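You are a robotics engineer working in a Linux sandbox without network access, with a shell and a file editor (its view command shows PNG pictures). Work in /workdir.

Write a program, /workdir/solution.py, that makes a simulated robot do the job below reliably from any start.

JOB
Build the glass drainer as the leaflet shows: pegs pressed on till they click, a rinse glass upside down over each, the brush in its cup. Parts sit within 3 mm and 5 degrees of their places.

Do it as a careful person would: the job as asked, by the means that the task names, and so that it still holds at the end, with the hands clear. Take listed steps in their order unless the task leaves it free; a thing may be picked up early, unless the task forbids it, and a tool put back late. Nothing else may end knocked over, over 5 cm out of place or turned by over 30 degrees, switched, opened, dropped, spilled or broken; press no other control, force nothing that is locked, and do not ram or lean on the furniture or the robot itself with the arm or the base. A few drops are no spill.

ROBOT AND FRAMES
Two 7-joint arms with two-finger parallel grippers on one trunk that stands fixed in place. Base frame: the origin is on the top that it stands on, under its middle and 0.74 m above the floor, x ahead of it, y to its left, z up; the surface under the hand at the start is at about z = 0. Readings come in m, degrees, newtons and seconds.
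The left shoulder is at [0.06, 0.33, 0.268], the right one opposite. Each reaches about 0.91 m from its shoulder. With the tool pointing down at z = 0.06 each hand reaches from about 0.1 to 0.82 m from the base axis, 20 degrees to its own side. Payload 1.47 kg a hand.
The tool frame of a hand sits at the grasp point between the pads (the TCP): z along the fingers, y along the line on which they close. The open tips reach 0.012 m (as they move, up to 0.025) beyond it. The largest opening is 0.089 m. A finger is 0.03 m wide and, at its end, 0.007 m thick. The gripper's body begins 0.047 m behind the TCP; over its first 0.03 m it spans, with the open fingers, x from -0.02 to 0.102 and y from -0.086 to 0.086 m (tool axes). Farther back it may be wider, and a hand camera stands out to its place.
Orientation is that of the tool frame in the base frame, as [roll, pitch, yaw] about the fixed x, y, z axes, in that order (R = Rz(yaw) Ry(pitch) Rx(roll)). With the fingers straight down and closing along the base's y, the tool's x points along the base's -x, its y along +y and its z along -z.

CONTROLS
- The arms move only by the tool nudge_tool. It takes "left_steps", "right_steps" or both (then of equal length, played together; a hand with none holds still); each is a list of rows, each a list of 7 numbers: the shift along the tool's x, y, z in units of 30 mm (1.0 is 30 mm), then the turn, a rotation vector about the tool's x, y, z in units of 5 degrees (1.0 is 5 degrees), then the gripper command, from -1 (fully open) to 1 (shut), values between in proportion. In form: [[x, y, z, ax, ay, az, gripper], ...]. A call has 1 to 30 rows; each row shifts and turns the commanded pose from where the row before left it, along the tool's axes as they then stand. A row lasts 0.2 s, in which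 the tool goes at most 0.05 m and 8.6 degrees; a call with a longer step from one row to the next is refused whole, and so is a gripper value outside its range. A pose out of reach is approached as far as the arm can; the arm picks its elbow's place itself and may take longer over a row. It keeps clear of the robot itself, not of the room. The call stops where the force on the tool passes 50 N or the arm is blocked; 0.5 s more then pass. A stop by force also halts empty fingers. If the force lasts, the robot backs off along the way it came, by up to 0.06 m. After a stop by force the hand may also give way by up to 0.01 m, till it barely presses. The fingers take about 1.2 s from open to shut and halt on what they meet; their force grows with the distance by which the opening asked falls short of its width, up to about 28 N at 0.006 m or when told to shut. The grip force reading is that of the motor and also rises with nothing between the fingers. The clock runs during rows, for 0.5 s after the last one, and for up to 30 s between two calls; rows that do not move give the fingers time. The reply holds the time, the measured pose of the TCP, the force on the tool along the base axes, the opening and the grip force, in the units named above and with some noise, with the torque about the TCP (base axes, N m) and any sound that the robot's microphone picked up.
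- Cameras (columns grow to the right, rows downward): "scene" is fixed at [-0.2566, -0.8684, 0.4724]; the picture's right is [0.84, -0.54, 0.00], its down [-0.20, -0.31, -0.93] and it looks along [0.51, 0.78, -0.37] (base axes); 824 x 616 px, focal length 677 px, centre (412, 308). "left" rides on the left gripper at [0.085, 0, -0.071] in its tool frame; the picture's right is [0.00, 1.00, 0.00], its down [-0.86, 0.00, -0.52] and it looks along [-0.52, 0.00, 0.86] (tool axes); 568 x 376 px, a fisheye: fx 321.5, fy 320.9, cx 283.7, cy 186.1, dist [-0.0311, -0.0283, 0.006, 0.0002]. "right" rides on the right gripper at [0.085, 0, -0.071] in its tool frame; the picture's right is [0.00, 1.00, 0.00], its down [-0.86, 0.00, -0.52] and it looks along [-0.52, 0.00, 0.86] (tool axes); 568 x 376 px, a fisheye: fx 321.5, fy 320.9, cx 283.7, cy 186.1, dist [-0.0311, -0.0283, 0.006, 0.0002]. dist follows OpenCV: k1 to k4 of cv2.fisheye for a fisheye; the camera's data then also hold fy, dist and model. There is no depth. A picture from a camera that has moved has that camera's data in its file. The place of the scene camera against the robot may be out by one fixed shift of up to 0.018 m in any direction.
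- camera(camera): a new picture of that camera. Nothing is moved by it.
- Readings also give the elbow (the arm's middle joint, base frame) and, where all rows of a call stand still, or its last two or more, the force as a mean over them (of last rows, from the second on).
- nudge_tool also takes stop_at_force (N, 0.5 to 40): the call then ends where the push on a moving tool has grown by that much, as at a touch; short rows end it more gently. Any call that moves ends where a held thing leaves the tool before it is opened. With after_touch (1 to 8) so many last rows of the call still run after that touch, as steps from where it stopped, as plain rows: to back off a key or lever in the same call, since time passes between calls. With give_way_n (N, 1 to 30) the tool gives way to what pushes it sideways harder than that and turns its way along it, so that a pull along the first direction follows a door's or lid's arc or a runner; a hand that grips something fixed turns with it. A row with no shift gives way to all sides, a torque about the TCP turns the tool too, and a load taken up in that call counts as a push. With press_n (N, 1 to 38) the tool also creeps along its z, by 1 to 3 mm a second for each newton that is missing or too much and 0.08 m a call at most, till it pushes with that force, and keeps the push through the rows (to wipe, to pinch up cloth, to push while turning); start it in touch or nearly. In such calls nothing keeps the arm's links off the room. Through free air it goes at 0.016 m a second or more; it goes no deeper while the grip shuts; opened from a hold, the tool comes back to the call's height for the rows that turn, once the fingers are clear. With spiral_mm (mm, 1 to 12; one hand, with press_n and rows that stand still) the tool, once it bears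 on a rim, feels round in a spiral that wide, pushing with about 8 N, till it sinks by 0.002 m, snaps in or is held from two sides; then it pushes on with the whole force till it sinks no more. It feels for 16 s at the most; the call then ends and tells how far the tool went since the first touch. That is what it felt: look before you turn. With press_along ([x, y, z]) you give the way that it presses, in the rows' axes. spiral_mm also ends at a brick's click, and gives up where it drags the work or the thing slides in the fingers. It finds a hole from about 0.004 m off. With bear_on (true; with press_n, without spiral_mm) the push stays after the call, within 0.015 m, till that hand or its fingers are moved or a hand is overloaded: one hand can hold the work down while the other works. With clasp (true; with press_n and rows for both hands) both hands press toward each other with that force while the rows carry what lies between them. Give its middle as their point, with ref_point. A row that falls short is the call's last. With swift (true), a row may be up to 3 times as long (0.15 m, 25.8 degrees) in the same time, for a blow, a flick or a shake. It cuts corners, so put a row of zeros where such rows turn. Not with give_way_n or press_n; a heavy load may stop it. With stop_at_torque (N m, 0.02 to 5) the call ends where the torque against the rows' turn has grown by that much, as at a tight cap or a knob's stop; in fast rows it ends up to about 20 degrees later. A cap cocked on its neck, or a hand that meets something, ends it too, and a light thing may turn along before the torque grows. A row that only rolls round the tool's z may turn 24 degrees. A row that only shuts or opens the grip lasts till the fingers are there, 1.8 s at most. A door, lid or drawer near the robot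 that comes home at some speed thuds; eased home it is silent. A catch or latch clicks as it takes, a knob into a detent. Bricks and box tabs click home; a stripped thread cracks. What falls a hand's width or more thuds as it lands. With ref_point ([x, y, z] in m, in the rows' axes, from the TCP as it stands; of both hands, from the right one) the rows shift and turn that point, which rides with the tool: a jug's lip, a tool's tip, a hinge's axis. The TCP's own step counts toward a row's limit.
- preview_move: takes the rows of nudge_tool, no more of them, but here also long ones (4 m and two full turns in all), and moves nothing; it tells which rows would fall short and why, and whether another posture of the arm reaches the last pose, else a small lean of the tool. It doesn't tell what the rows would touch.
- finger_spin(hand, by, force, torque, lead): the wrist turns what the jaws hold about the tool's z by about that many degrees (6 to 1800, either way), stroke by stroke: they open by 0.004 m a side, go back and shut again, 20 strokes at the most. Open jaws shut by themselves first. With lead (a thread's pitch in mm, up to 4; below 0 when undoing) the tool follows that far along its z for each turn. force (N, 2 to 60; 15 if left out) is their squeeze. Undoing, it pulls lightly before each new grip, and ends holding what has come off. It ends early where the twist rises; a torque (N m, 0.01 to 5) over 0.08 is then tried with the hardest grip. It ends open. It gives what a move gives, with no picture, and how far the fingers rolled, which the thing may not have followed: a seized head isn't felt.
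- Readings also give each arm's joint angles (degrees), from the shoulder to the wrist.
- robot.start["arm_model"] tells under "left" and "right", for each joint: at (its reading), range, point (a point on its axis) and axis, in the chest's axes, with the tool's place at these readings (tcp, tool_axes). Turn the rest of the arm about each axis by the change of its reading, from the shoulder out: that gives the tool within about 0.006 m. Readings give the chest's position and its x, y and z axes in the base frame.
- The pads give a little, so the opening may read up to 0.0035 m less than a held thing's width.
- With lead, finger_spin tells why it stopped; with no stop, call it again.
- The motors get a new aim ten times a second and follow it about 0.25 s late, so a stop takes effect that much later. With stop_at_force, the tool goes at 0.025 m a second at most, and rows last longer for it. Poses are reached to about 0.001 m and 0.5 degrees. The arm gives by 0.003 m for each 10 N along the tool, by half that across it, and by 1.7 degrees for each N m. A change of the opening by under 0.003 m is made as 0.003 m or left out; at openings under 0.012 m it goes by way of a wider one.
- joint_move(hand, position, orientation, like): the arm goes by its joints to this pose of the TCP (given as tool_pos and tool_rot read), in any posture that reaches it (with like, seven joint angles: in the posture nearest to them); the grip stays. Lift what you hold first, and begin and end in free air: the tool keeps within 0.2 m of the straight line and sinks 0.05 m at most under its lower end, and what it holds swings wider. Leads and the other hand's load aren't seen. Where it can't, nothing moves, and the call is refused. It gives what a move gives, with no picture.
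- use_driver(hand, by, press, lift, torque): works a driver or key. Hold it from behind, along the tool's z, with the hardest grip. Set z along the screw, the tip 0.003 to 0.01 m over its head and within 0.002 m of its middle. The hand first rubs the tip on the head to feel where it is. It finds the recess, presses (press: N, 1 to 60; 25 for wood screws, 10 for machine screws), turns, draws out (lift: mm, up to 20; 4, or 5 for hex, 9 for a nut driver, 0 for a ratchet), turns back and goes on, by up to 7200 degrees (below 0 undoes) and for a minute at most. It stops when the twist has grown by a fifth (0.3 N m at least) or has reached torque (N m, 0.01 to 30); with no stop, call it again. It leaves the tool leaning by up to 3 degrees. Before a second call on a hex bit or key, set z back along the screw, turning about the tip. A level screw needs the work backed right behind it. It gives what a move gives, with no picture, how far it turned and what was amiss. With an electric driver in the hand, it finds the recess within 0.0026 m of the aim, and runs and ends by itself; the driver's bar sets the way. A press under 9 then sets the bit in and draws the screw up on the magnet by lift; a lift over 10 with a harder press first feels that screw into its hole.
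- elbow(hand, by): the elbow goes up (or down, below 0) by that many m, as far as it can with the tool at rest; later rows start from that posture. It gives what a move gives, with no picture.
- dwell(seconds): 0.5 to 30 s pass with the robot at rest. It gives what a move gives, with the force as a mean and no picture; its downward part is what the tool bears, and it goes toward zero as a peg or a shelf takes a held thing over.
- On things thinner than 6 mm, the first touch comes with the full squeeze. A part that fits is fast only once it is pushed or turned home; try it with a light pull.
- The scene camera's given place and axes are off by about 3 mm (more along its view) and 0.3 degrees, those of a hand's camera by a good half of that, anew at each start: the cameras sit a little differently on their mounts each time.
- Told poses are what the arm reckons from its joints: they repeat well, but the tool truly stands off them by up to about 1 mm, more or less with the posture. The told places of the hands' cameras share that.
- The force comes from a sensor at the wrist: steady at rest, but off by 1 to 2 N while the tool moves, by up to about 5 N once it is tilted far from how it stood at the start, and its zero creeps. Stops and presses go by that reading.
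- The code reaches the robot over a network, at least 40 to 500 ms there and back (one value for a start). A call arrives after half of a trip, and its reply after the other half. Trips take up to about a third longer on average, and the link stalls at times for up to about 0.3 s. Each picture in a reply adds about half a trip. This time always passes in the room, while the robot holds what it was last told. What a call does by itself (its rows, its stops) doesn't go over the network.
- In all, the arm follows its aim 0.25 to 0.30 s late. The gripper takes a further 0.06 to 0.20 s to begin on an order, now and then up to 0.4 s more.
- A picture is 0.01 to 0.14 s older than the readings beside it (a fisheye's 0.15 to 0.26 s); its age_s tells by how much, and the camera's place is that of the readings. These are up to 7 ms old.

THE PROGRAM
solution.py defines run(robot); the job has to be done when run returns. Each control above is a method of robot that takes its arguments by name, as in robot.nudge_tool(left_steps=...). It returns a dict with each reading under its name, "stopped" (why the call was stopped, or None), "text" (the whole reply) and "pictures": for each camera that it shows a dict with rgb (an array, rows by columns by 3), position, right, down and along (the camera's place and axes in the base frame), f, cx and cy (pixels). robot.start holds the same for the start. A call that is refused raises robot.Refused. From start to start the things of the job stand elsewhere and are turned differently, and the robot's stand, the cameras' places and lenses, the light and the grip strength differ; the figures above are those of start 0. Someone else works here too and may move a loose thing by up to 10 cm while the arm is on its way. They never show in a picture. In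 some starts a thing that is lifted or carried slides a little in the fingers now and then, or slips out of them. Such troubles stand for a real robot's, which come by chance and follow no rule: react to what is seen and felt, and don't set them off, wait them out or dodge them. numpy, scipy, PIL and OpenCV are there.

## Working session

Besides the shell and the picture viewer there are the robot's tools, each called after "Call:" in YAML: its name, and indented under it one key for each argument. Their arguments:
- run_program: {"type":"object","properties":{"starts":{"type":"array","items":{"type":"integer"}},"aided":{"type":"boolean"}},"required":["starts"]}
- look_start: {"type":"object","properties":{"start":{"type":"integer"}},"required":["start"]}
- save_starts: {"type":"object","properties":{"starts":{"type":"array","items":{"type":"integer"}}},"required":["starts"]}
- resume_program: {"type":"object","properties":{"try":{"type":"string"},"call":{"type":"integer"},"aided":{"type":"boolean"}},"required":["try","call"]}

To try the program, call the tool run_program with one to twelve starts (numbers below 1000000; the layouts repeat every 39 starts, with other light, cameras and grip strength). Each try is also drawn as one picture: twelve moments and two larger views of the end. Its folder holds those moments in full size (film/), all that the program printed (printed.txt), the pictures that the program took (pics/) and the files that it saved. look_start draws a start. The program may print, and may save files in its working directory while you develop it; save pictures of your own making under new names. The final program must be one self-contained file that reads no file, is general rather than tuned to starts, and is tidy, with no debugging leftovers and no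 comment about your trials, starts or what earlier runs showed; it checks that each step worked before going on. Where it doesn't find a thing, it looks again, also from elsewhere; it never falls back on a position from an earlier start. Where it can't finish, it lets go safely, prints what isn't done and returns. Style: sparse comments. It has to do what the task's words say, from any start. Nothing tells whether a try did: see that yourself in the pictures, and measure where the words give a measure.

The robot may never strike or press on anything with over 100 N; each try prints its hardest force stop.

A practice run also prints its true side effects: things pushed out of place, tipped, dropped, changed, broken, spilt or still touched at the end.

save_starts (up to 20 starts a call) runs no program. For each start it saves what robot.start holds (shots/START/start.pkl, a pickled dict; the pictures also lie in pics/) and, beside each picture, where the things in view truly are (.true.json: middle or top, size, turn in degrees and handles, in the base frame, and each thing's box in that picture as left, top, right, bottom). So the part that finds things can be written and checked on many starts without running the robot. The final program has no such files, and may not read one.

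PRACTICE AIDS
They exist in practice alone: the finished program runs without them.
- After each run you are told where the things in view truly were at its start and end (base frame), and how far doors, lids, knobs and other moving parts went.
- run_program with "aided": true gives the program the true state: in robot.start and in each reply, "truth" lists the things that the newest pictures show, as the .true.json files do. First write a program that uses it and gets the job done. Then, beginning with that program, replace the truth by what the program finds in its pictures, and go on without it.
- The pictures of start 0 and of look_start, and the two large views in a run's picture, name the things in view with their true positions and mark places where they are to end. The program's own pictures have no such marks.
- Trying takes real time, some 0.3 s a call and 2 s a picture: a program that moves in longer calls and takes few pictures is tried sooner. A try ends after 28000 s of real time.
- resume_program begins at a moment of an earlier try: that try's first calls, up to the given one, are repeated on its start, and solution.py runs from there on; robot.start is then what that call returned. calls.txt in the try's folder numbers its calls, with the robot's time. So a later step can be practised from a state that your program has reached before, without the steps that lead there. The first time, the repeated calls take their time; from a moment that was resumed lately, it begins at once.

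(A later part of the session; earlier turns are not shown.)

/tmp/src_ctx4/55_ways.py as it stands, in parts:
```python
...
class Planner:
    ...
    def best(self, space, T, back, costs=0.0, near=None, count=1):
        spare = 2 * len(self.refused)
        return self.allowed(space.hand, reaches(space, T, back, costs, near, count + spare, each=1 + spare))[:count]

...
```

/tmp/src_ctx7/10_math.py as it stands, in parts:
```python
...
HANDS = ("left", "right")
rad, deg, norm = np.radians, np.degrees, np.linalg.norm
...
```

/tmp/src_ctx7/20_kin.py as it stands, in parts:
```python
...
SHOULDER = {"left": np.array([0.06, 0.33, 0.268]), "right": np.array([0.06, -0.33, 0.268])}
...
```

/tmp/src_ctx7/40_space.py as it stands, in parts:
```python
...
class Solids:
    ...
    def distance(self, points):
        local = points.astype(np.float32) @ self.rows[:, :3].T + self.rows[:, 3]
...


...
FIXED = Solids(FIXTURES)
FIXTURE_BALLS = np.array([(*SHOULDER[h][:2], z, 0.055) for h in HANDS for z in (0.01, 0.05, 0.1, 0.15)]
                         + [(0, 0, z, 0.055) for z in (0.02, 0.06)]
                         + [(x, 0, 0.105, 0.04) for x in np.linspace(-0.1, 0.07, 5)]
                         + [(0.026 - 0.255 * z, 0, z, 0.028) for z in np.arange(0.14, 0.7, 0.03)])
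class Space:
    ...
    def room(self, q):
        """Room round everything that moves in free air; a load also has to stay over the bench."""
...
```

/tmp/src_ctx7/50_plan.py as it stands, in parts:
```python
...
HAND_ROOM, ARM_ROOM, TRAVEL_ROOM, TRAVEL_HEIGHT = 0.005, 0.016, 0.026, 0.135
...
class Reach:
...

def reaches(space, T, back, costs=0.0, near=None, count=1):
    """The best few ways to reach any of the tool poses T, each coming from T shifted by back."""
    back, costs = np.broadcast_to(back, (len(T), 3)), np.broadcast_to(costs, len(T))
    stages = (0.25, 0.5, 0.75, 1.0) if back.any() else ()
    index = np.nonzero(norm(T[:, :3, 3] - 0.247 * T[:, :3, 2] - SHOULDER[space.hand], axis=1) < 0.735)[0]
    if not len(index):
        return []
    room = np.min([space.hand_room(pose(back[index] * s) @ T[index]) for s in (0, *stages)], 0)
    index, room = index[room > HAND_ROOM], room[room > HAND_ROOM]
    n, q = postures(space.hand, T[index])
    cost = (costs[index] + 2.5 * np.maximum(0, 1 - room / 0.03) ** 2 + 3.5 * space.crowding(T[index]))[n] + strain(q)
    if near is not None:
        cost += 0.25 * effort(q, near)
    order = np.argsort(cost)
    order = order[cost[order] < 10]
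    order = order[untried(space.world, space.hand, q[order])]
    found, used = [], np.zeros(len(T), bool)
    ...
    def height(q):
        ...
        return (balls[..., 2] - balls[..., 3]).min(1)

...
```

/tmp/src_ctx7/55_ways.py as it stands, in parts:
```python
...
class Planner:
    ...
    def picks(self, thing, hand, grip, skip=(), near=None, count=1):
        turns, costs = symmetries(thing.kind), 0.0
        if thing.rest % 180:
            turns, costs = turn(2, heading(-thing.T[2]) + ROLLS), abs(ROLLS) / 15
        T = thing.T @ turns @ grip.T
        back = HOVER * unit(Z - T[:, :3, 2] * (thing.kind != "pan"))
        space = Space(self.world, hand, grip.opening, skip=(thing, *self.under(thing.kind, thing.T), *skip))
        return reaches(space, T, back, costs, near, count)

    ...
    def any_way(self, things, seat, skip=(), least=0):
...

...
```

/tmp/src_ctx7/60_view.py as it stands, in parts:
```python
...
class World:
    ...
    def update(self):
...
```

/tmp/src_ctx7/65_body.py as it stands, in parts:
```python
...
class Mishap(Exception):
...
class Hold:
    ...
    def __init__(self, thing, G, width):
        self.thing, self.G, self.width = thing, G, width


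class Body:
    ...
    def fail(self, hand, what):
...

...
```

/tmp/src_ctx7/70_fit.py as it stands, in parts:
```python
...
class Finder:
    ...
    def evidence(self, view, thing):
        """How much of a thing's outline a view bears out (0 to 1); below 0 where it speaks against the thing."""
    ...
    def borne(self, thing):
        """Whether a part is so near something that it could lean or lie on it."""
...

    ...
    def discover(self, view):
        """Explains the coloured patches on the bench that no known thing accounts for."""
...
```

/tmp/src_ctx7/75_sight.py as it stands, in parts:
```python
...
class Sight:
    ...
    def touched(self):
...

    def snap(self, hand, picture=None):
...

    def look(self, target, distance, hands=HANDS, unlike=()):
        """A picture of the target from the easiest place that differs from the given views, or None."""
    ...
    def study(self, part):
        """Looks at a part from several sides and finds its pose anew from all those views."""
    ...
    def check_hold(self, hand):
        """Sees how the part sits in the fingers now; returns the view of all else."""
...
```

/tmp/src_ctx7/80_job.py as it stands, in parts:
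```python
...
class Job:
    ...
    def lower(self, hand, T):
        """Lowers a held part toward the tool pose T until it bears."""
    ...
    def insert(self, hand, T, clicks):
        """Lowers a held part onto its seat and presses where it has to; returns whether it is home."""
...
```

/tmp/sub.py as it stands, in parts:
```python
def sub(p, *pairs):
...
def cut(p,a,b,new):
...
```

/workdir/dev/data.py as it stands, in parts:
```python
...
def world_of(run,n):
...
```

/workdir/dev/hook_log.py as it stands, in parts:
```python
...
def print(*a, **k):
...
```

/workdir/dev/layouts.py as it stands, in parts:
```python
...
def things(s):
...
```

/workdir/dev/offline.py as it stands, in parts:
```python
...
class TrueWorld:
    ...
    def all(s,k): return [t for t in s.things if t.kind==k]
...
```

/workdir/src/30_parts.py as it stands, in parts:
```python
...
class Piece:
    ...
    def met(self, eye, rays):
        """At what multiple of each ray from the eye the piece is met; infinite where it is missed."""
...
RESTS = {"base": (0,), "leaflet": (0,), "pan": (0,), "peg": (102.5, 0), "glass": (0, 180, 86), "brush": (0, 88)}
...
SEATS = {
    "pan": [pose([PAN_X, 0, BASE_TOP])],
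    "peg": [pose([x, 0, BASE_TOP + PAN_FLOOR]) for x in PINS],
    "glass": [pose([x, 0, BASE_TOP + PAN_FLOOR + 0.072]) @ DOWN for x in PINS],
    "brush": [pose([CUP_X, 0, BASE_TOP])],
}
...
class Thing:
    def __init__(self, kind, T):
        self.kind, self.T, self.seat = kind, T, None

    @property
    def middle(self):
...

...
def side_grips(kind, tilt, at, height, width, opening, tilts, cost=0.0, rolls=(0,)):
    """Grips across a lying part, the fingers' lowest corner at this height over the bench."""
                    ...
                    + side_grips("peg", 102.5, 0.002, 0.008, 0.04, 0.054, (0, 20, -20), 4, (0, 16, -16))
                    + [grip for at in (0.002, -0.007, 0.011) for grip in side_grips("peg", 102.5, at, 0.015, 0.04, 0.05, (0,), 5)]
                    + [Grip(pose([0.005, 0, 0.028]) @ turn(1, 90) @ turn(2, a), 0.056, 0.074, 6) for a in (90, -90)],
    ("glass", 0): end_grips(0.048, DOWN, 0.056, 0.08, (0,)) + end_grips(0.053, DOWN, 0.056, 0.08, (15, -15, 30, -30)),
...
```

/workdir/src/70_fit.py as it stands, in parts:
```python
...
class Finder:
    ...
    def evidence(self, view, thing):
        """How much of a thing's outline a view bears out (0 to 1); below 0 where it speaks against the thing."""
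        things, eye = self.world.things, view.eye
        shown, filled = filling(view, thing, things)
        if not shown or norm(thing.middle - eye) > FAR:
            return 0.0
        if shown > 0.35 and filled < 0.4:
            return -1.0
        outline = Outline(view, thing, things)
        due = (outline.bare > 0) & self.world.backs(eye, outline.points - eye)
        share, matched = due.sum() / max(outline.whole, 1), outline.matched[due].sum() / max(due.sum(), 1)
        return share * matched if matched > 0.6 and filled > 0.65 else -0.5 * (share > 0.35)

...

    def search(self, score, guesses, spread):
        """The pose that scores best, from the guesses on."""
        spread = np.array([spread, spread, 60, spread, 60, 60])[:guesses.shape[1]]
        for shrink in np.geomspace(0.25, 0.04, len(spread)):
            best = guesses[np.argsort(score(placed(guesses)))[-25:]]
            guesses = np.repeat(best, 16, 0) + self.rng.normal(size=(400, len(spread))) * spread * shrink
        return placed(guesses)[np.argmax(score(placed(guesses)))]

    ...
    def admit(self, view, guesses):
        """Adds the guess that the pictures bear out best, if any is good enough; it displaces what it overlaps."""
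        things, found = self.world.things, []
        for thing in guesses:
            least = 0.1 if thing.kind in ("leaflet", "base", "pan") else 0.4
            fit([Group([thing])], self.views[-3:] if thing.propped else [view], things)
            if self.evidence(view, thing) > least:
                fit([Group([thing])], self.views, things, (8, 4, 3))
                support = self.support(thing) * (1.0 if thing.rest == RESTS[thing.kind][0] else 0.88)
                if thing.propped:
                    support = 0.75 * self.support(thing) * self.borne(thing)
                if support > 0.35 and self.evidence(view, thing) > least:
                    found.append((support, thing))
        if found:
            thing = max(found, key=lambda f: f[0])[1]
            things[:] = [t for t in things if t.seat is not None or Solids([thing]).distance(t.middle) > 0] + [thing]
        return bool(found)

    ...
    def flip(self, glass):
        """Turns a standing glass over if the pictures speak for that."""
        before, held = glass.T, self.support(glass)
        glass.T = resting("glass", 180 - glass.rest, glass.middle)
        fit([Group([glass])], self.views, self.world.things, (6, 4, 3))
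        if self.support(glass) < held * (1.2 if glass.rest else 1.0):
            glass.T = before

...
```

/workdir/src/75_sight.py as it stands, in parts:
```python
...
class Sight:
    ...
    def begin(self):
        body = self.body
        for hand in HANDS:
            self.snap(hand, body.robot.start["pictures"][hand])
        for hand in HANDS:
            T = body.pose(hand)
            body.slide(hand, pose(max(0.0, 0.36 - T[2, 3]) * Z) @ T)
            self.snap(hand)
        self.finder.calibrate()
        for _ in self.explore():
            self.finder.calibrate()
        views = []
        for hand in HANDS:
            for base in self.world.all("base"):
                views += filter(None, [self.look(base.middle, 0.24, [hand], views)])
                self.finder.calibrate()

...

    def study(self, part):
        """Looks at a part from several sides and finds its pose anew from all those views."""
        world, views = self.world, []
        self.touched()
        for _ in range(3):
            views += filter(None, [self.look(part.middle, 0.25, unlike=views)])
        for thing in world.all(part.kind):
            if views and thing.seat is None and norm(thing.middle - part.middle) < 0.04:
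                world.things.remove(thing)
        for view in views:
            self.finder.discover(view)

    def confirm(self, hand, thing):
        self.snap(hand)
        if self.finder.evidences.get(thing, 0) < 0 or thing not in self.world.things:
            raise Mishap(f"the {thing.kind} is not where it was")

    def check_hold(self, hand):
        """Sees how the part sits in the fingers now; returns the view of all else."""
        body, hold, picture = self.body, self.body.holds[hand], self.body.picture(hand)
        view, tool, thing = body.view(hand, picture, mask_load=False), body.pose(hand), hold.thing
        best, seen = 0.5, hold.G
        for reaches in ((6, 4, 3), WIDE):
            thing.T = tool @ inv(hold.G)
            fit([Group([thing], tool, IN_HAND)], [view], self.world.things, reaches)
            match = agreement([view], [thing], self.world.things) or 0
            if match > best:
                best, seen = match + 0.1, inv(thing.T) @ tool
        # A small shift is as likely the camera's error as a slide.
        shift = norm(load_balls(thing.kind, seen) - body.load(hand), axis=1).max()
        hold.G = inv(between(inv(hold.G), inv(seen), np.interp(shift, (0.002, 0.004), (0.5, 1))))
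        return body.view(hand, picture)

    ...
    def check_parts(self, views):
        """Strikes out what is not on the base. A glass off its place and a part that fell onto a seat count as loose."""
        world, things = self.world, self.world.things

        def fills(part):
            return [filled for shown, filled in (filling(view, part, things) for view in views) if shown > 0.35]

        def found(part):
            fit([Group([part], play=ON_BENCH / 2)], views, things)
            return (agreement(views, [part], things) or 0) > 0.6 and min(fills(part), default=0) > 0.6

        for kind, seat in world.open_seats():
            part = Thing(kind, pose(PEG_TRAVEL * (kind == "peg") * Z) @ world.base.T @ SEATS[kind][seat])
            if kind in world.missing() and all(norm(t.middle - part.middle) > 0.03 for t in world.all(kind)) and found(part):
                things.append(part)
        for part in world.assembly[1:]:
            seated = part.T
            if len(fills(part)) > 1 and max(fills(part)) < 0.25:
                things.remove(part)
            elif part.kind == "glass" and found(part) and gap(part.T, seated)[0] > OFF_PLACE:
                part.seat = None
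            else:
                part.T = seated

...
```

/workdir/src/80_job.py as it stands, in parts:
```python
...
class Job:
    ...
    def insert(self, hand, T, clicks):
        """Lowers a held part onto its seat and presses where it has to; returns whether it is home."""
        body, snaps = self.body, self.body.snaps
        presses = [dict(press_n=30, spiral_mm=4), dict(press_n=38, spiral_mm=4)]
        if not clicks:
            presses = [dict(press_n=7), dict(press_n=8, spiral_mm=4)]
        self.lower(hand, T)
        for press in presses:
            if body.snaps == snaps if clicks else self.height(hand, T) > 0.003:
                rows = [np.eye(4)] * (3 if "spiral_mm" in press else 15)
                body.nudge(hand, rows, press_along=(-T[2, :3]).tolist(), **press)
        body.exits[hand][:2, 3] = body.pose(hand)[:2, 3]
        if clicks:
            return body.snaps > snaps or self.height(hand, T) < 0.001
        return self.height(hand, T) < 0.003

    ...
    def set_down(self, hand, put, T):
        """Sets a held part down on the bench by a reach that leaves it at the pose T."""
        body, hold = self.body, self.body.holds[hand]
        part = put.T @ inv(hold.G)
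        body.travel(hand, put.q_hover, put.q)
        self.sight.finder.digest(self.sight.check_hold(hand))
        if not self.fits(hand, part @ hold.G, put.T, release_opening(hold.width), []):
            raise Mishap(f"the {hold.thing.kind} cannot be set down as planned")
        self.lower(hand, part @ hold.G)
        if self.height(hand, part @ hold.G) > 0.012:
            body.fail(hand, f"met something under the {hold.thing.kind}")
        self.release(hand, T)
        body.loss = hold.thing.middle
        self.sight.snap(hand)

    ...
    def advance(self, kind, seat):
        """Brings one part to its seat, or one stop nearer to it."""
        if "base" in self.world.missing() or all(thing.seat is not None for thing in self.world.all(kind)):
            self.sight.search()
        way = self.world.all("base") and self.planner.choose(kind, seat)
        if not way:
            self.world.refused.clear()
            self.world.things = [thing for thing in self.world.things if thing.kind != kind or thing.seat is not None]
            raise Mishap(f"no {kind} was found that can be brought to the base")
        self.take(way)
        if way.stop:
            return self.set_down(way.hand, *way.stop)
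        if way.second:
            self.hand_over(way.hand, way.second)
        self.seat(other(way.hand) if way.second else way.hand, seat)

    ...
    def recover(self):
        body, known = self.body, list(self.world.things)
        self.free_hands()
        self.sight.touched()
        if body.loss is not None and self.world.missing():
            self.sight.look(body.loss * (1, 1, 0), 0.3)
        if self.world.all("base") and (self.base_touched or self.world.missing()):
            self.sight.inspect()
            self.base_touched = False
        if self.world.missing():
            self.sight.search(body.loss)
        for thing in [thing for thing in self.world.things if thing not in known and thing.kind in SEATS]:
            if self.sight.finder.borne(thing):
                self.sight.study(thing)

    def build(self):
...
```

View /workdir/view/fl.png

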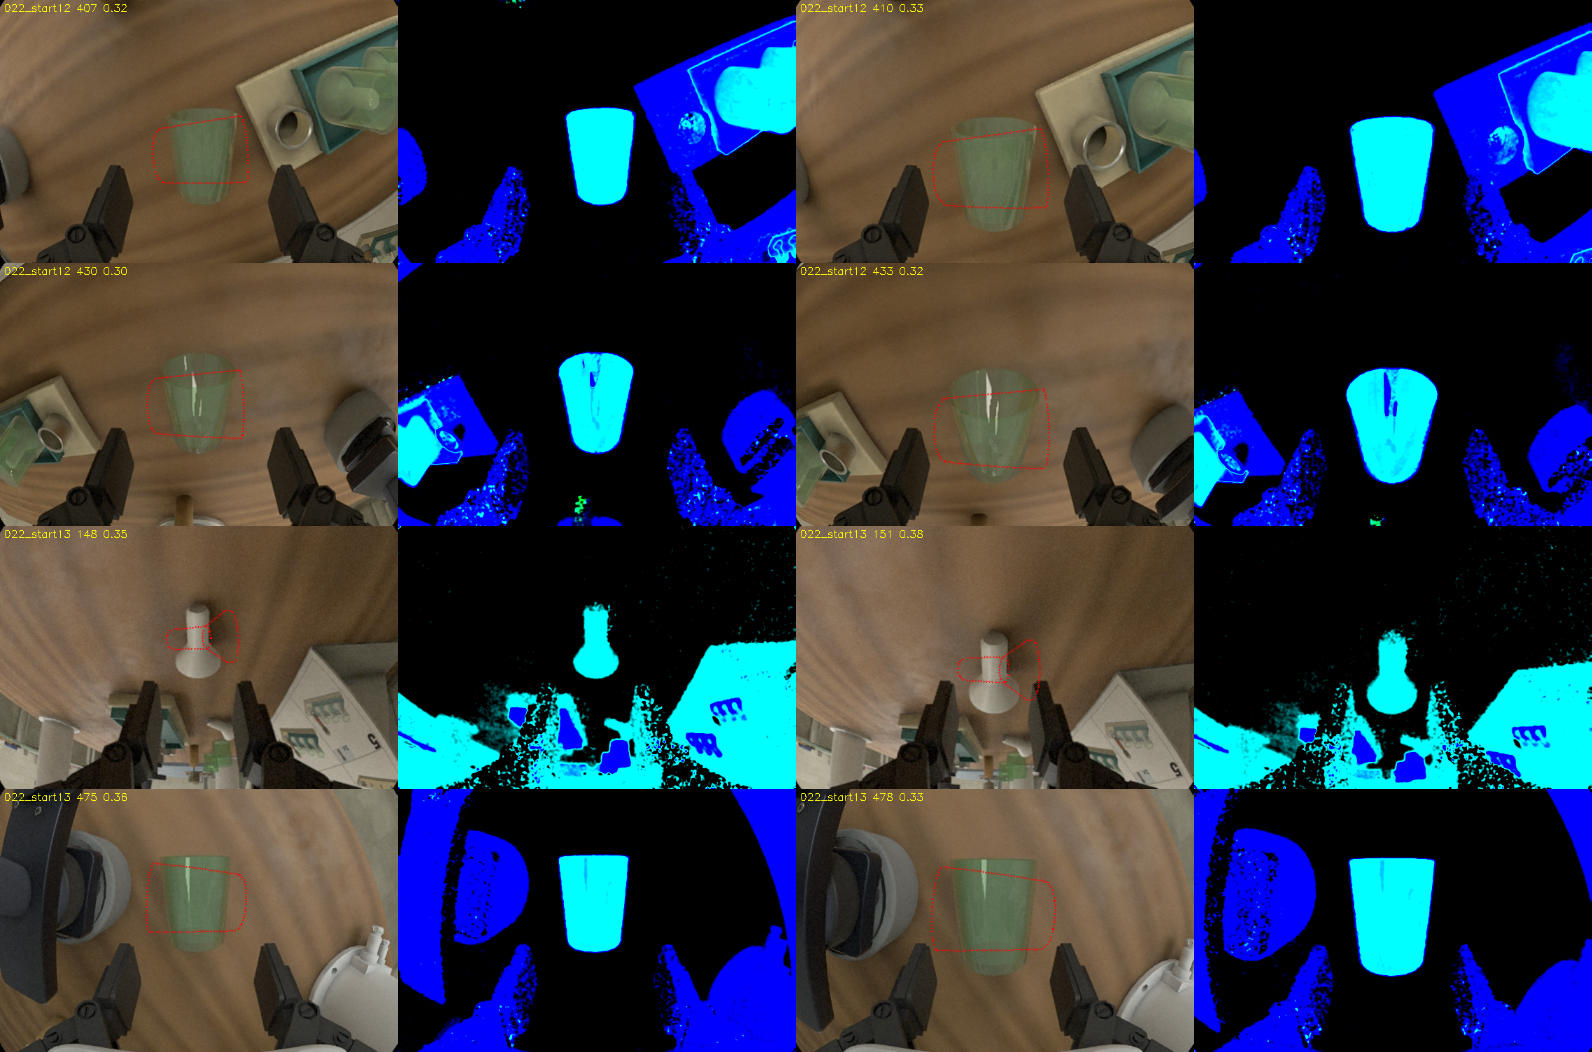

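```bash
cd /workdir && python3 - <<'EOF'
import sys; sys.path.insert(0,'/tmp')
from sub import *
sub('src/30_parts.py',
('''        self.kind, self.T, self.seat = kind, T, None
''','''        self.kind, self.T, self.seat, self.sure = kind, T, None, True
'''),
('''                    + [grip for at in (0.002, -0.007, 0.011) for grip in side_grips("peg", 102.5, at, 0.015, 0.04, 0.05, (0,), 5)]
''','''                    + [grip for at, cost in ((0.002, 4.5), (-0.007, 5.5), (0.011, 5.5))
                       for grip in side_grips("peg", 102.5, at, 0.015, 0.04, 0.05, (0,), cost)]
'''))
sub('src/40_space.py',
('''                         + [(0, 0, z, 0.055) for z in (0.02, 0.06)]
''','''                         + [(x, SHOULDER[h][1], 0.035, 0.036) for h in HANDS for x in (-0.03, 0)]
                         + [(0, 0, z, 0.055) for z in (0.02, 0.06)]
'''))
sub('src/50_plan.py',
('def reaches(space, T, back, costs=0.0, near=None, count=1):','def reaches(space, T, back, costs=0.0, near=None, count=1, least=HAND_ROOM):'),
('index, room = index[room > HAND_ROOM], room[room > HAND_ROOM]','index, room = index[room > least], room[room > least]'))
sub('src/55_ways.py',
('return reaches(space, T, back, costs, near, count)','return reaches(space, T, back, costs, near, count, 0.002 if thing.propped else HAND_ROOM)'))
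sub('src/70_fit.py',
('''        if shown > 0.35 and filled < 0.4:
            return -1.0
''','''        if thing.kind == "glass":
            filled *= 1.5  # the bench shows through it
        if shown > 0.35 and filled < 0.4:
            return -1.0
'''),
('''    def search(self, score, guesses, spread):''','''    def worth(self, thing):
        """A thing's support, less for the poses that are seldom met."""
        if FIXED.distance(thing.middle) < 0.005 or thing.propped and not self.borne(thing):
            return 0.0
        return self.support(thing) * (0.75 if thing.propped else 1.0 if thing.rest == RESTS[thing.kind][0] else 0.88)

    def search(self, score, guesses, spread):'''),
('''                support = self.support(thing) * (1.0 if thing.rest == RESTS[thing.kind][0] else 0.88)
                if thing.propped:
                    support = 0.75 * self.support(thing) * self.borne(thing)
                if support > 0.35 and self.evidence(view, thing) > least:
                    found.append((support, thing))
        if found:
            thing = max(found, key=lambda f: f[0])[1]
''','''                if self.worth(thing) > 0.35 and self.evidence(view, thing) > least:
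                    found.append(thing)
        if found:
            thing = max(found, key=self.worth)
            thing.sure = not (self.disturbed and thing.kind in SEATS and self.borne(thing))
'''),
('''        before, held = glass.T, self.support(glass)
''','''        before, held = glass.T, self.worth(glass)
'''),
('''        if self.support(glass) < held * (1.2 if glass.rest else 1.0):
''','''        if self.worth(glass) < max(held, 0.35):
'''))
cut('src/75_sight.py','    def study(self, part):','    def check_hold(self, hand):','''    def study(self, part):
        """Looks at a part from several sides and keeps the pose that all those views bear out best."""
        world, views, found = self.world, [], []
        self.touched()
        for _ in range(3):
            views += filter(None, [self.look(part.middle, 0.25, unlike=views)])
        for view in [None, *views]:
            if view:
                self.finder.discover(view)
            found += [t for t in world.all(part.kind) if t.seat is None and norm(t.middle - part.middle) < 0.04]
            world.things = [thing for thing in world.things if thing not in found]
        if found:
            world.things.append(max(found, key=self.finder.worth))
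            world.things[-1].sure = True
        world.update()

    def confirm(self, hand, thing):
        self.snap(hand)
        if self.finder.evidences.get(thing, 0) < 0 or thing not in self.world.things:
            self.world.things = [t for t in self.world.things if t is not thing]
            self.body.loss = thing.middle
            raise Mishap(f"the {thing.kind} is not where it was")

''')
sub('src/75_sight.py',
('''and found(part):
                things.append(part)
''','''and found(part):
                part.sure = False
                things.append(part)
'''))
sub('src/65_body.py',
('''        self.thing, self.G, self.width = thing, G, width
''','''        self.thing, self.G, self.width, self.bumped = thing, G, width, False
'''))
sub('src/80_job.py',
('''        self.lower(hand, T)
        for press in presses:
''','''        self.lower(hand, T)
        if self.height(hand, T) > 0.03:
            body.fail(hand, "met something over the seat")
        for press in presses:
'''),
('''        if self.height(hand, part @ hold.G) > 0.012:
            body.fail''','''        if self.height(hand, part @ hold.G) > 0.012 and not hold.bumped:
            hold.bumped = True
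            body.fail'''),
('''            self.sight.search()
        way =''','''            self.sight.search()
        for thing in list(self.world.things):
            if not thing.sure and thing in self.world.things:
                self.sight.study(thing)
        way ='''),
('''        body, known = self.body, list(self.world.things)
''','''        body = self.body
'''),
('''        for thing in [thing for thing in self.world.things if thing not in known and thing.kind in SEATS]:
            if self.sight.finder.borne(thing):
                self.sight.study(thing)
''',''))
EOF
grep -n "worth" src/*.py | head -20; sed -n 1,40p dev/offline.py
```

```text
src/60_view.py:178:        worth = np.clip((0.95 - span) / 0.3, 0.1, 1)
src/60_view.py:179:        wood = worth * (wood & (stats[labels, cv2.CC_STAT_AREA] > 120))
src/60_view.py:182:        self.looks += worth * shown
src/70_fit.py:174:    def worth(self, thing):
src/70_fit.py:250:                if self.worth(thing) > 0.35 and self.evidence(view, thing) > least:
src/70_fit.py:253:            thing = max(found, key=self.worth)
src/70_fit.py:323:        before, held = glass.T, self.worth(glass)
src/70_fit.py:326:        if self.worth(glass) < max(held, 0.35):
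src/75_sight.py:98:            world.things.append(max(found, key=self.finder.worth))
import sys,time,pickle,glob; sys.path.insert(0,'/workdir/dev')
from layouts import things
src=''.join(open(f).read() for f in sorted(glob.glob('/workdir/src/[1-5]*.py')))
exec(src)
KIND={'drip pan':'pan','rinse glass':'glass','glass brush':'brush','drying peg':'peg','drainer base':'base','glass drainer leaflet':'leaflet'}
def from_truth(t):
    k=KIND[t['name']]; tilt=min(RESTS[k],key=lambda r:abs(r-t['tilt']))
    return Thing(k,resting(k,tilt,t['centre'][:2],t['yaw'])) if k!='leaflet' else Thing(k,pose([*t['centre'][:2],0])@turn(2,t['yaw']))
class TrueWorld:
    def __init__(s,th):
        s.refused=[]; s.things=[from_truth(t) for t in th if t['name'] in KIND]; s.base=[t for t in s.things if t.kind=='base'][0]; s.Bi=inv(s.base.T)
    def all(s,k): return [t for t in s.things if t.kind==k]
    def beyond(s,P):
        L=apply(s.Bi,P); d=np.minimum(.45-L[...,1],.85-abs(L[...,0]))
        return np.minimum(d,np.hypot(np.maximum(np.hypot(L[...,0]-.58,L[...,1]-.36)-.06,0),np.maximum(L[...,2]-.25,0)))
    def inside(s,P):
        L=apply(s.Bi,P); return np.minimum(.7-abs(L[...,0]),L[...,1]+.4)-.03
    def spots(s,skip):
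        g=np.mgrid[-.6:.6:.02,-.32:.35:.02].reshape(2,-1).T; P=apply(s.base.T,np.c_[g,0*g[:,0]+.01])
        return P[:,:2],np.minimum(Solids(FIXTURES+[t for t in s.things if t not in skip]).distance(P),s.beyond(P))
def layout(s):
    th=things(s)
    if s==17: th+=[dict(name='drainer base',centre=[.396,.241,0],yaw=-135,tilt=0),dict(name='glass drainer leaflet',centre=[.65,.07,0],yaw=-135,tilt=0)]
    return th
if __name__=='__main__':
  for s in map(int,sys.argv[1:]):
    w=TrueWorld(layout(s)); pl=Planner(w); out=[]; t0=time.time()
    for kind in SEATS:
        for seat in range(len(SEATS[kind]))[::-1]:
            for it in range(6):
                best=pl.choose(kind,seat)
                if not best: out.append(kind+':FAIL'); break
                out.append('%s:%s%d%s(%.1f)'%(best.thing.kind[:2],best.hand[0],lean(best.pick.T@DOWN),'H%d'%lean(best.second.T) if best.second else '>%d'%lean(best.stop[0].T@DOWN) if best.stop else '',best.cost))
                if best.stop:
                    best.thing.T=best.stop[1]
                else: best.thing.T=w.base.T@SEATS[kind][seat]; best.thing.seat=seat; break
    print(s,'%.0fs'%(time.time()-t0),' '.join(out),flush=True)
```

```bash
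cd /workdir && python3 - <<'EOF'
import sys; sys.path.insert(0,'/tmp')
from sub import *
sub('src/80_job.py',
('''        if self.height(hand, T) > 0.03:
            body.fail(hand, "met something over the seat")
''','''        if self.height(hand, T) > 0.032:
            raise Mishap("something is in the way on the base")
'''))
sub('src/75_sight.py',
('''            raise Mishap(f"the {thing.kind} is not where it was")

    def check_hold''','''            self.body.fail(hand, f"does not find the {thing.kind} where it was")

    def check_hold'''))
EOF
dev/build.sh log && cd dev && cat > t1.py <<'EOF'
from data import *
import time
for run,n in (('023_start24',149),('023_start25',158)):
    w=world_of(run,n)
    for t in w.things: t.sure=True
    t0=time.time()
    th=[t for t in w.things if t.kind=='peg' and t.propped and t.seat is None]
    way=Planner(w).any_way(th,2)
    print(run,[t.middle.round(3) for t in th],way and (way.hand,way.cost,way.grip.width,way.pick.cost),time.time()-t0)
EOF
python3 t1.py
```

```text
2219 solution.py
023_start24 [array([ 0.284, -0.218,  0.04 ])] ('right', np.float64(3.604495946119197), 0.017, np.float64(1.8788802696866564)) 9.317238330841064
023_start25 [array([0.375, 0.21 , 0.04 ])] ('right', np.float64(8.602754138280531), 0.04, np.float64(0.9715951817507393)) 64.28353095054626
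```

```bash
cd /workdir && ls runs | tail -5 && grep -c "def w_seat" solution.py; grep -c "class Spy" solution.py; grep -n "in the way on the base\|does not find the" solution.py
```

```text
022_start8
023_start23
023_start24
023_start25
023_start26
0
1
1754:            self.body.fail(hand, f"does not find the {thing.kind} where it was")
1900:            raise Mishap("something is in the way on the base")
```

Call:
run_program:
  starts: [23,24,25,26,27,28,30,31,32,33,34,5]
  aided: true

```text
start 23: the program ran to its end; ended at 1048 s after 467 calls; force stops 0; side effects: none; picture: runs/024_start23/film.png
truly, at the start (base frame, m): drip pan middle [0.381, 0.475, 0.009], turned 137.0 degrees; rinse glass middle [0.311, 0.283, 0.036], turned 60.0 degrees; rinse glass middle [0.177, -0.114, 0.036], turned -42.0 degrees; rinse glass middle [0.231, -0.008, 0.036], turned -57.0 degrees; glass brush middle [0.16, 0.155, 0.06], turned 59.0 degrees; drying peg middle [0.562, 0.317, 0.014], turned -42.0 degrees; drying peg middle [0.558, 0.442, 0.014], turned -169.0 degrees; drying peg middle [0.267, 0.375, 0.014], turned -35.0 degrees; glass drainer leaflet middle [0.623, -0.025, 0.133], turned -133.0 degrees; drainer base middle [0.396, 0.17, 0.024], turned -135.0 degrees
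truly, at the end (base frame, m): drip pan middle [0.412, 0.185, 0.031], turned 45.0 degrees; rinse glass middle [0.411, 0.186, 0.062], turned 64.0 degrees; rinse glass middle [0.363, 0.136, 0.062], turned -142.0 degrees; rinse glass middle [0.461, 0.235, 0.062], turned -9.0 degrees; glass brush middle [0.316, 0.091, 0.082], turned 119.0 degrees; drying peg middle [0.362, 0.136, 0.054], turned -60.0 degrees; drying peg middle [0.411, 0.185, 0.054], turned -105.0 degrees; drying peg middle [0.461, 0.235, 0.054], turned 154.0 degrees; drainer base middle [0.396, 0.17, 0.024], turned -135.0 degrees; glass drainer leaflet middle [0.623, -0.025, 0.133], turned -133.0 degrees
The drainer is built.
SEATED 8 calls 467 pictures 71 wall 2041 cpu 189

start 24: the program ran to its end; ended at 973 s after 514 calls; force stops 0; side effects: none; picture: runs/024_start24/film.png
truly, at the start (base frame, m): drip pan middle [0.305, 0.222, 0.009], turned -32.0 degrees; rinse glass middle [0.311, -0.552, 0.036], turned -163.0 degrees; rinse glass middle [0.184, -0.367, 0.036], turned 83.0 degrees; rinse glass middle [0.183, -0.267, 0.036], turned -150.0 degrees; glass brush middle [0.441, -0.538, 0.06], turned -139.0 degrees; drying peg middle [0.435, -0.155, 0.014], turned -157.0 degrees; drying peg middle [0.047, -0.115, 0.014], turned 54.0 degrees; drying peg middle [0.247, -0.031, 0.014], turned -7.0 degrees; drainer base middle [0.31, -0.25, 0.024], turned -90.0 degrees; glass drainer leaflet middle [0.596, -0.373, 0.133], turned -87.0 degrees
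truly, at the end (base frame, m): drip pan middle [0.305, -0.227, 0.031], turned -88.0 degrees; rinse glass middle [0.308, -0.299, 0.062], turned -113.0 degrees; rinse glass middle [0.303, -0.159, 0.062], turned -100.0 degrees; rinse glass middle [0.307, -0.229, 0.062], turned 54.0 degrees; glass brush middle [0.31, -0.361, 0.082], turned -132.0 degrees; drying peg middle [0.305, -0.228, 0.054], turned 91.0 degrees; drying peg middle [0.303, -0.158, 0.054], turned 62.0 degrees; drying peg middle [0.308, -0.298, 0.054], turned 96.0 degrees; drainer base middle [0.306, -0.25, 0.024], turned -88.0 degrees; glass drainer leaflet middle [0.596, -0.373, 0.133], turned -87.0 degrees
The drainer is built.
SEATED 8 calls 513 pictures 77 wall 2368 cpu 359

start 25: the program ran to its end; ended at 876 s after 488 calls; force stops 0; side effects: none; picture: runs/024_start25/film.png
truly, at the start (base frame, m): drip pan middle [0.503, 0.587, 0.009], turned 132.0 degrees; rinse glass middle [0.402, 0.474, 0.036], turned 153.0 degrees; rinse glass middle [0.263, 0.038, 0.036], turned 94.0 degrees; rinse glass middle [0.137, 0.001, 0.036], turned 49.0 degrees; glass brush middle [0.197, -0.086, 0.06], turned 0.0 degrees; drying peg middle [0.709, 0.333, 0.014], turned 55.0 degrees; drying peg middle [0.396, 0.091, 0.014], turned -104.0 degrees; drying peg middle [0.681, 0.459, 0.014], turned 122.0 degrees; glass drainer leaflet middle [0.568, 0.035, 0.133], turned -136.0 degrees; drainer base middle [0.396, 0.241, 0.024], turned -135.0 degrees
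truly, at the end (base frame, m): drip pan middle [0.412, 0.256, 0.031], turned 45.0 degrees; rinse glass middle [0.412, 0.256, 0.062], turned 6.0 degrees; rinse glass middle [0.361, 0.206, 0.062], turned -140.0 degrees; rinse glass middle [0.46, 0.305, 0.062], turned -111.0 degrees; glass brush middle [0.317, 0.162, 0.082], turned 66.0 degrees; drying peg middle [0.411, 0.256, 0.054], turned -119.0 degrees; drying peg middle [0.461, 0.306, 0.054], turned -91.0 degrees; drying peg middle [0.362, 0.207, 0.054], turned -135.0 degrees; glass drainer leaflet middle [0.568, 0.035, 0.133], turned -136.0 degrees; drainer base middle [0.396, 0.241, 0.024], turned -135.0 degrees
The drainer is built.
SEATED 8 calls 487 pictures 75 wall 2154 cpu 292

start 26: the program ran to its end; ended at 1198 s after 508 calls; force stops 0; side effects: none; picture: runs/024_start26/film.png
truly, at the start (base frame, m): drip pan middle [0.259, 0.4, 0.009], turned -147.0 degrees; rinse glass middle [0.194, 0.232, 0.036], turned 54.0 degrees; rinse glass middle [0.268, 0.021, 0.036], turned -150.0 degrees; rinse glass middle [0.13, -0.003, 0.036], turned -57.0 degrees; glass brush middle [0.371, -0.088, 0.06], turned 13.0 degrees; drying peg middle [0.577, 0.529, 0.014], turned 51.0 degrees; drying peg middle [0.698, 0.291, 0.014], turned -81.0 degrees; drying peg middle [0.475, 0.079, 0.014], turned -14.0 degrees; glass drainer leaflet middle [0.669, 0.009, 0.133], turned -130.0 degrees; drainer base middle [0.396, 0.17, 0.024], turned -135.0 degrees
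truly, at the end (base frame, m): drip pan middle [0.412, 0.186, 0.031], turned -135.0 degrees; rinse glass middle [0.363, 0.135, 0.062], turned 172.0 degrees; rinse glass middle [0.411, 0.186, 0.062], turned 123.0 degrees; rinse glass middle [0.46, 0.235, 0.062], turned -168.0 degrees; glass brush middle [0.317, 0.091, 0.082], turned 87.0 degrees; drying peg middle [0.362, 0.136, 0.054], turned -112.0 degrees; drying peg middle [0.411, 0.185, 0.054], turned -135.0 degrees; drying peg middle [0.461, 0.235, 0.054], turned -135.0 degrees; drainer base middle [0.396, 0.17, 0.024], turned -135.0 degrees; glass drainer leaflet middle [0.669, 0.009, 0.133], turned -130.0 degrees
The drainer is built.
SEATED 8 calls 507 pictures 80 wall 2656 cpu 422

start 27: the program ran to its end; ended at 1048 s after 465 calls; force stops 0; side effects: none; picture: runs/024_start27/film.png
truly, at the start (base frame, m): drip pan middle [0.057, 0.544, 0.009], turned 101.0 degrees; rinse glass middle [0.494, 0.008, 0.036], turned -89.0 degrees; rinse glass middle [0.215, 0.034, 0.036], turned 6.0 degrees; rinse glass middle [0.391, 0.247, 0.036], turned -113.0 degrees; glass brush middle [0.322, -0.099, 0.06], turned 76.0 degrees; drying peg middle [0.26, 0.511, 0.014], turned -146.0 degrees; drying peg middle [0.347, 0.6, 0.014], turned 73.0 degrees; drying peg middle [0.151, 0.263, 0.014], turned -79.0 degrees; glass drainer leaflet middle [0.548, 0.31, 0.133], turned -89.0 degrees; drainer base middle [0.26, 0.3, 0.024], turned -90.0 degrees
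truly, at the end (base frame, m): drip pan middle [0.26, 0.322, 0.031], turned 90.0 degrees; rinse glass middle [0.494, 0.008, 0.036], turned -89.0 degrees; rinse glass middle [0.215, 0.034, 0.036], turned 6.0 degrees; rinse glass middle [0.391, 0.247, 0.036], turned -113.0 degrees; glass brush middle [0.322, -0.099, 0.06], turned 76.0 degrees; drying peg middle [0.26, 0.322, 0.054], turned -105.0 degrees; drying peg middle [0.26, 0.252, 0.054], turned -87.0 degrees; drying peg middle [0.193, 0.24, 0.014], turned 17.0 degrees; drainer base middle [0.26, 0.3, 0.024], turned -90.0 degrees
Not done: peg 3, glass 1, glass 2, glass 3, brush 1 (no peg was found that can be brought to the base)
SEATED 3 calls 464 pictures 89 wall 2130 cpu 310

start 28: the program ran to its end; ended at 1051 s after 472 calls; force stops 0; side effects: none; picture: runs/024_start28/film.png
truly, at the start (base frame, m): drip pan middle [0.381, 0.493, 0.009], turned -150.0 degrees; rinse glass middle [0.155, 0.172, 0.036], turned -23.0 degrees; rinse glass middle [0.11, -0.097, 0.036], turned -106.0 degrees; rinse glass middle [0.344, -0.032, 0.036], turned 27.0 degrees; glass brush middle [0.298, 0.245, 0.06], turned -161.0 degrees; drying peg middle [0.717, 0.425, 0.014], turned -97.0 degrees; drying peg middle [0.526, 0.348, 0.014], turned -151.0 degrees; drying peg middle [0.605, 0.28, 0.014], turned -60.0 degrees; glass drainer leaflet middle [0.609, 0.078, 0.133], turned -136.0 degrees; drainer base middle [0.396, 0.17, 0.024], turned -135.0 degrees
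truly, at the end (base frame, m): drip pan middle [0.412, 0.187, 0.031], turned -135.0 degrees; rinse glass middle [0.362, 0.136, 0.062], turned -110.0 degrees; rinse glass middle [0.461, 0.235, 0.062], turned -25.0 degrees; rinse glass middle [0.411, 0.186, 0.062], turned 119.0 degrees; glass brush middle [0.317, 0.091, 0.082], turned -148.0 degrees; drying peg middle [0.362, 0.136, 0.054], turned -107.0 degrees; drying peg middle [0.411, 0.185, 0.054], turned -162.0 degrees; drying peg middle [0.461, 0.235, 0.054], turned -135.0 degrees; drainer base middle [0.396, 0.17, 0.024], turned -135.0 degrees; glass drainer leaflet middle [0.609, 0.078, 0.133], turned -136.0 degrees
The drainer is built.
SEATED 8 calls 471 pictures 73 wall 2196 cpu 263

start 30: the program ran to its end; ended at 1020 s after 528 calls; force stops 0; side effects: none; picture: runs/024_start30/film.png
truly, at the start (base frame, m): drip pan middle [0.516, 0.483, 0.009], turned -155.0 degrees; rinse glass middle [0.226, 0.325, 0.036], turned 138.0 degrees; rinse glass middle [0.164, 0.269, 0.036], turned 78.0 degrees; rinse glass middle [0.164, -0.093, 0.036], turned 177.0 degrees; glass brush middle [0.307, 0.088, 0.06], turned 55.0 degrees; drying peg middle [0.214, 0.505, 0.014], turned -94.0 degrees; drying peg middle [0.485, 0.191, 0.014], turned -54.0 degrees; drying peg middle [0.343, 0.482, 0.014], turned -52.0 degrees; glass drainer leaflet middle [0.564, 0.045, 0.133], turned -131.0 degrees; drainer base middle [0.325, 0.241, 0.024], turned -135.0 degrees
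truly, at the end (base frame, m): drip pan middle [0.341, 0.257, 0.031], turned -135.0 degrees; rinse glass middle [0.29, 0.207, 0.062], turned -153.0 degrees; rinse glass middle [0.389, 0.306, 0.062], turned -2.0 degrees; rinse glass middle [0.341, 0.256, 0.062], turned -142.0 degrees; glass brush middle [0.245, 0.161, 0.082], turned 24.0 degrees; drying peg middle [0.341, 0.256, 0.054], turned 162.0 degrees; drying peg middle [0.39, 0.306, 0.054], turned 121.0 degrees; drying peg middle [0.291, 0.207, 0.054], turned -118.0 degrees; drainer base middle [0.325, 0.241, 0.024], turned -135.0 degrees; glass drainer leaflet middle [0.564, 0.045, 0.133], turned -131.0 degrees
The drainer is built.
SEATED 8 calls 524 pictures 79 wall 2209 cpu 277

start 31: the program ran to its end; ended at 897 s after 484 calls; force stops 0; side effects: none; picture: runs/024_start31/film.png
truly, at the start (base frame, m): drip pan middle [0.525, 0.428, 0.009], turned 61.0 degrees; rinse glass middle [0.201, 0.121, 0.036], turned 87.0 degrees; rinse glass middle [0.284, 0.003, 0.036], turned 145.0 degrees; rinse glass middle [0.252, 0.206, 0.036], turned 116.0 degrees; glass brush middle [0.161, -0.022, 0.06], turned -60.0 degrees; drying peg middle [0.51, 0.126, 0.014], turned 92.0 degrees; drying peg middle [0.601, 0.315, 0.014], turned 117.0 degrees; drying peg middle [0.311, 0.352, 0.014], turned 27.0 degrees; glass drainer leaflet middle [0.563, -0.078, 0.133], turned -128.0 degrees; drainer base middle [0.396, 0.17, 0.024], turned -135.0 degrees
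truly, at the end (base frame, m): drip pan middle [0.41, 0.185, 0.031], turned 45.0 degrees; rinse glass middle [0.362, 0.137, 0.062], turned -40.0 degrees; rinse glass middle [0.46, 0.235, 0.062], turned -124.0 degrees; rinse glass middle [0.411, 0.185, 0.062], turned -10.0 degrees; glass brush middle [0.316, 0.09, 0.082], turned 20.0 degrees; drying peg middle [0.46, 0.235, 0.054], turned -32.0 degrees; drying peg middle [0.411, 0.186, 0.054], turned -64.0 degrees; drying peg middle [0.362, 0.136, 0.054], turned -54.0 degrees; drainer base middle [0.395, 0.17, 0.024], turned -135.0 degrees; glass drainer leaflet middle [0.563, -0.078, 0.133], turned -128.0 degrees
The drainer is built.
SEATED 8 calls 484 pictures 79 wall 2146 cpu 321

start 32: the program ran to its end; ended at 1169 s after 556 calls; force stops 0; side effects: none; picture: runs/024_start32/film.png
truly, at the start (base frame, m): drip pan middle [0.395, 0.579, 0.009], turned -158.0 degrees; rinse glass middle [0.112, 0.056, 0.036], turned -173.0 degrees; rinse glass middle [0.319, 0.384, 0.036], turned 179.0 degrees; rinse glass middle [0.269, -0.007, 0.036], turned -56.0 degrees; glass brush middle [0.349, 0.04, 0.06], turned -135.0 degrees; drying peg middle [0.526, 0.414, 0.014], turned -70.0 degrees; drying peg middle [0.67, 0.471, 0.014], turned 78.0 degrees; drying peg middle [0.599, 0.258, 0.014], turned 52.0 degrees; glass drainer leaflet middle [0.622, 0.065, 0.133], turned -135.0 degrees; drainer base middle [0.396, 0.241, 0.024], turned -135.0 degrees
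truly, at the end (base frame, m): drip pan middle [0.412, 0.257, 0.031], turned -135.0 degrees; rinse glass middle [0.461, 0.306, 0.062], turned -22.0 degrees; rinse glass middle [0.411, 0.256, 0.062], turned -22.0 degrees; rinse glass middle [0.362, 0.207, 0.062], turned -174.0 degrees; glass brush middle [0.316, 0.161, 0.082], turned -73.0 degrees; drying peg middle [0.411, 0.256, 0.054], turned -100.0 degrees; drying peg middle [0.461, 0.306, 0.054], turned -136.0 degrees; drying peg middle [0.362, 0.207, 0.054], turned -141.0 degrees; drainer base middle [0.396, 0.241, 0.024], turned -135.0 degrees; glass drainer leaflet middle [0.622, 0.065, 0.133], turned -135.0 degrees
The drainer is built.
SEATED 8 calls 555 pictures 84 wall 2445 cpu 331

start 33: the program ran to its end; ended at 1197 s after 577 calls; force stops 0; side effects: none; picture: runs/024_start33/film.png
truly, at the start (base frame, m): drip pan middle [0.369, 0.508, 0.009], turned 43.0 degrees; rinse glass middle [0.122, 0.119, 0.036], turned 53.0 degrees; rinse glass middle [0.217, 0.307, 0.036], turned 159.0 degrees; rinse glass middle [0.282, 0.083, 0.036], turned -52.0 degrees; glass brush middle [0.339, -0.02, 0.06], turned 76.0 degrees; drying peg middle [0.628, 0.315, 0.014], turned 77.0 degrees; drying peg middle [0.527, 0.216, 0.014], turned -175.0 degrees; drying peg middle [0.697, 0.477, 0.014], turned -37.0 degrees; glass drainer leaflet middle [0.646, 0.063, 0.133], turned -144.0 degrees; drainer base middle [0.396, 0.241, 0.024], turned -135.0 degrees
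truly, at the end (base frame, m): drip pan middle [0.411, 0.257, 0.031], turned 45.0 degrees; rinse glass middle [0.362, 0.207, 0.062], turned 81.0 degrees; rinse glass middle [0.461, 0.306, 0.062], turned 5.0 degrees; rinse glass middle [0.413, 0.257, 0.062], turned 108.0 degrees; glass brush middle [0.316, 0.162, 0.082], turned 22.0 degrees; drying peg middle [0.362, 0.207, 0.054], turned 0.0 degrees; drying peg middle [0.461, 0.306, 0.054], turned 22.0 degrees; drying peg middle [0.411, 0.256, 0.054], turned 15.0 degrees; drainer base middle [0.396, 0.241, 0.024], turned -135.0 degrees; glass drainer leaflet middle [0.646, 0.063, 0.133], turned -144.0 degrees
The drainer is built.
SEATED 8 calls 575 pictures 89 wall 2443 cpu 305

start 34: the program ran to its end; ended at 1152 s after 503 calls; force stops 0; side effects: none; picture: runs/024_start34/film.png
truly, at the start (base frame, m): drip pan middle [0.475, 0.523, 0.009], turned 125.0 degrees; rinse glass middle [0.205, 0.149, 0.036], turned 30.0 degrees; rinse glass middle [0.451, 0.069, 0.036], turned 2.0 degrees; rinse glass middle [0.29, -0.062, 0.036], turned 118.0 degrees; glass brush middle [0.163, 0.091, 0.06], turned -153.0 degrees; drying peg middle [0.556, 0.171, 0.014], turned -43.0 degrees; drying peg middle [0.332, 0.308, 0.014], turned -160.0 degrees; drying peg middle [0.61, 0.28, 0.014], turned -151.0 degrees; drainer base middle [0.396, 0.17, 0.024], turned -135.0 degrees; glass drainer leaflet middle [0.598, -0.046, 0.133], turned -135.0 degrees
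truly, at the end (base frame, m): drip pan middle [0.411, 0.184, 0.031], turned 45.0 degrees; rinse glass middle [0.461, 0.236, 0.062], turned 0.0 degrees; rinse glass middle [0.361, 0.135, 0.062], turned 93.0 degrees; rinse glass middle [0.412, 0.185, 0.062], turned -1.0 degrees; glass brush middle [0.317, 0.091, 0.082], turned -159.0 degrees; drying peg middle [0.461, 0.235, 0.054], turned -60.0 degrees; drying peg middle [0.362, 0.136, 0.054], turned 150.0 degrees; drying peg middle [0.411, 0.185, 0.054], turned -60.0 degrees
The drainer is built.
SEATED 8 calls 503 pictures 78 wall 2344 cpu 288

start 5: the program ran to its end; ended at 970 s after 490 calls; force stops 0; side effects: none; picture: runs/024_start5/film.png
truly, at the start (base frame, m): drip pan middle [0.516, 0.571, 0.009], turned 46.0 degrees; rinse glass middle [0.39, -0.147, 0.036], turned 79.0 degrees; rinse glass middle [0.127, 0.127, 0.036], turned 88.0 degrees; rinse glass middle [0.221, 0.056, 0.036], turned -14.0 degrees; glass brush middle [0.316, -0.06, 0.06], turned -108.0 degrees; drying peg middle [0.659, 0.491, 0.014], turned 42.0 degrees; drying peg middle [0.309, 0.224, 0.014], turned -104.0 degrees; drying peg middle [0.594, 0.341, 0.014], turned -167.0 degrees; glass drainer leaflet middle [0.635, 0.078, 0.133], turned -135.0 degrees; drainer base middle [0.396, 0.17, 0.024], turned -135.0 degrees
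truly, at the end (base frame, m): drip pan middle [0.412, 0.186, 0.031], turned 45.0 degrees; rinse glass middle [0.462, 0.234, 0.062], turned -153.0 degrees; rinse glass middle [0.412, 0.184, 0.062], turned -82.0 degrees; rinse glass middle [0.363, 0.135, 0.062], turned -60.0 degrees; glass brush middle [0.316, 0.09, 0.082], turned -7.0 degrees; drying peg middle [0.362, 0.136, 0.054], turned -12.0 degrees; drying peg middle [0.461, 0.235, 0.054], turned -119.0 degrees; drying peg middle [0.412, 0.185, 0.054], turned -80.0 degrees; drainer base middle [0.396, 0.17, 0.024], turned -135.0 degrees; glass drainer leaflet middle [0.635, 0.078, 0.133], turned -135.0 degrees
The drainer is built.
SEATED 8 calls 490 pictures 76 wall 2225 cpu 349
```

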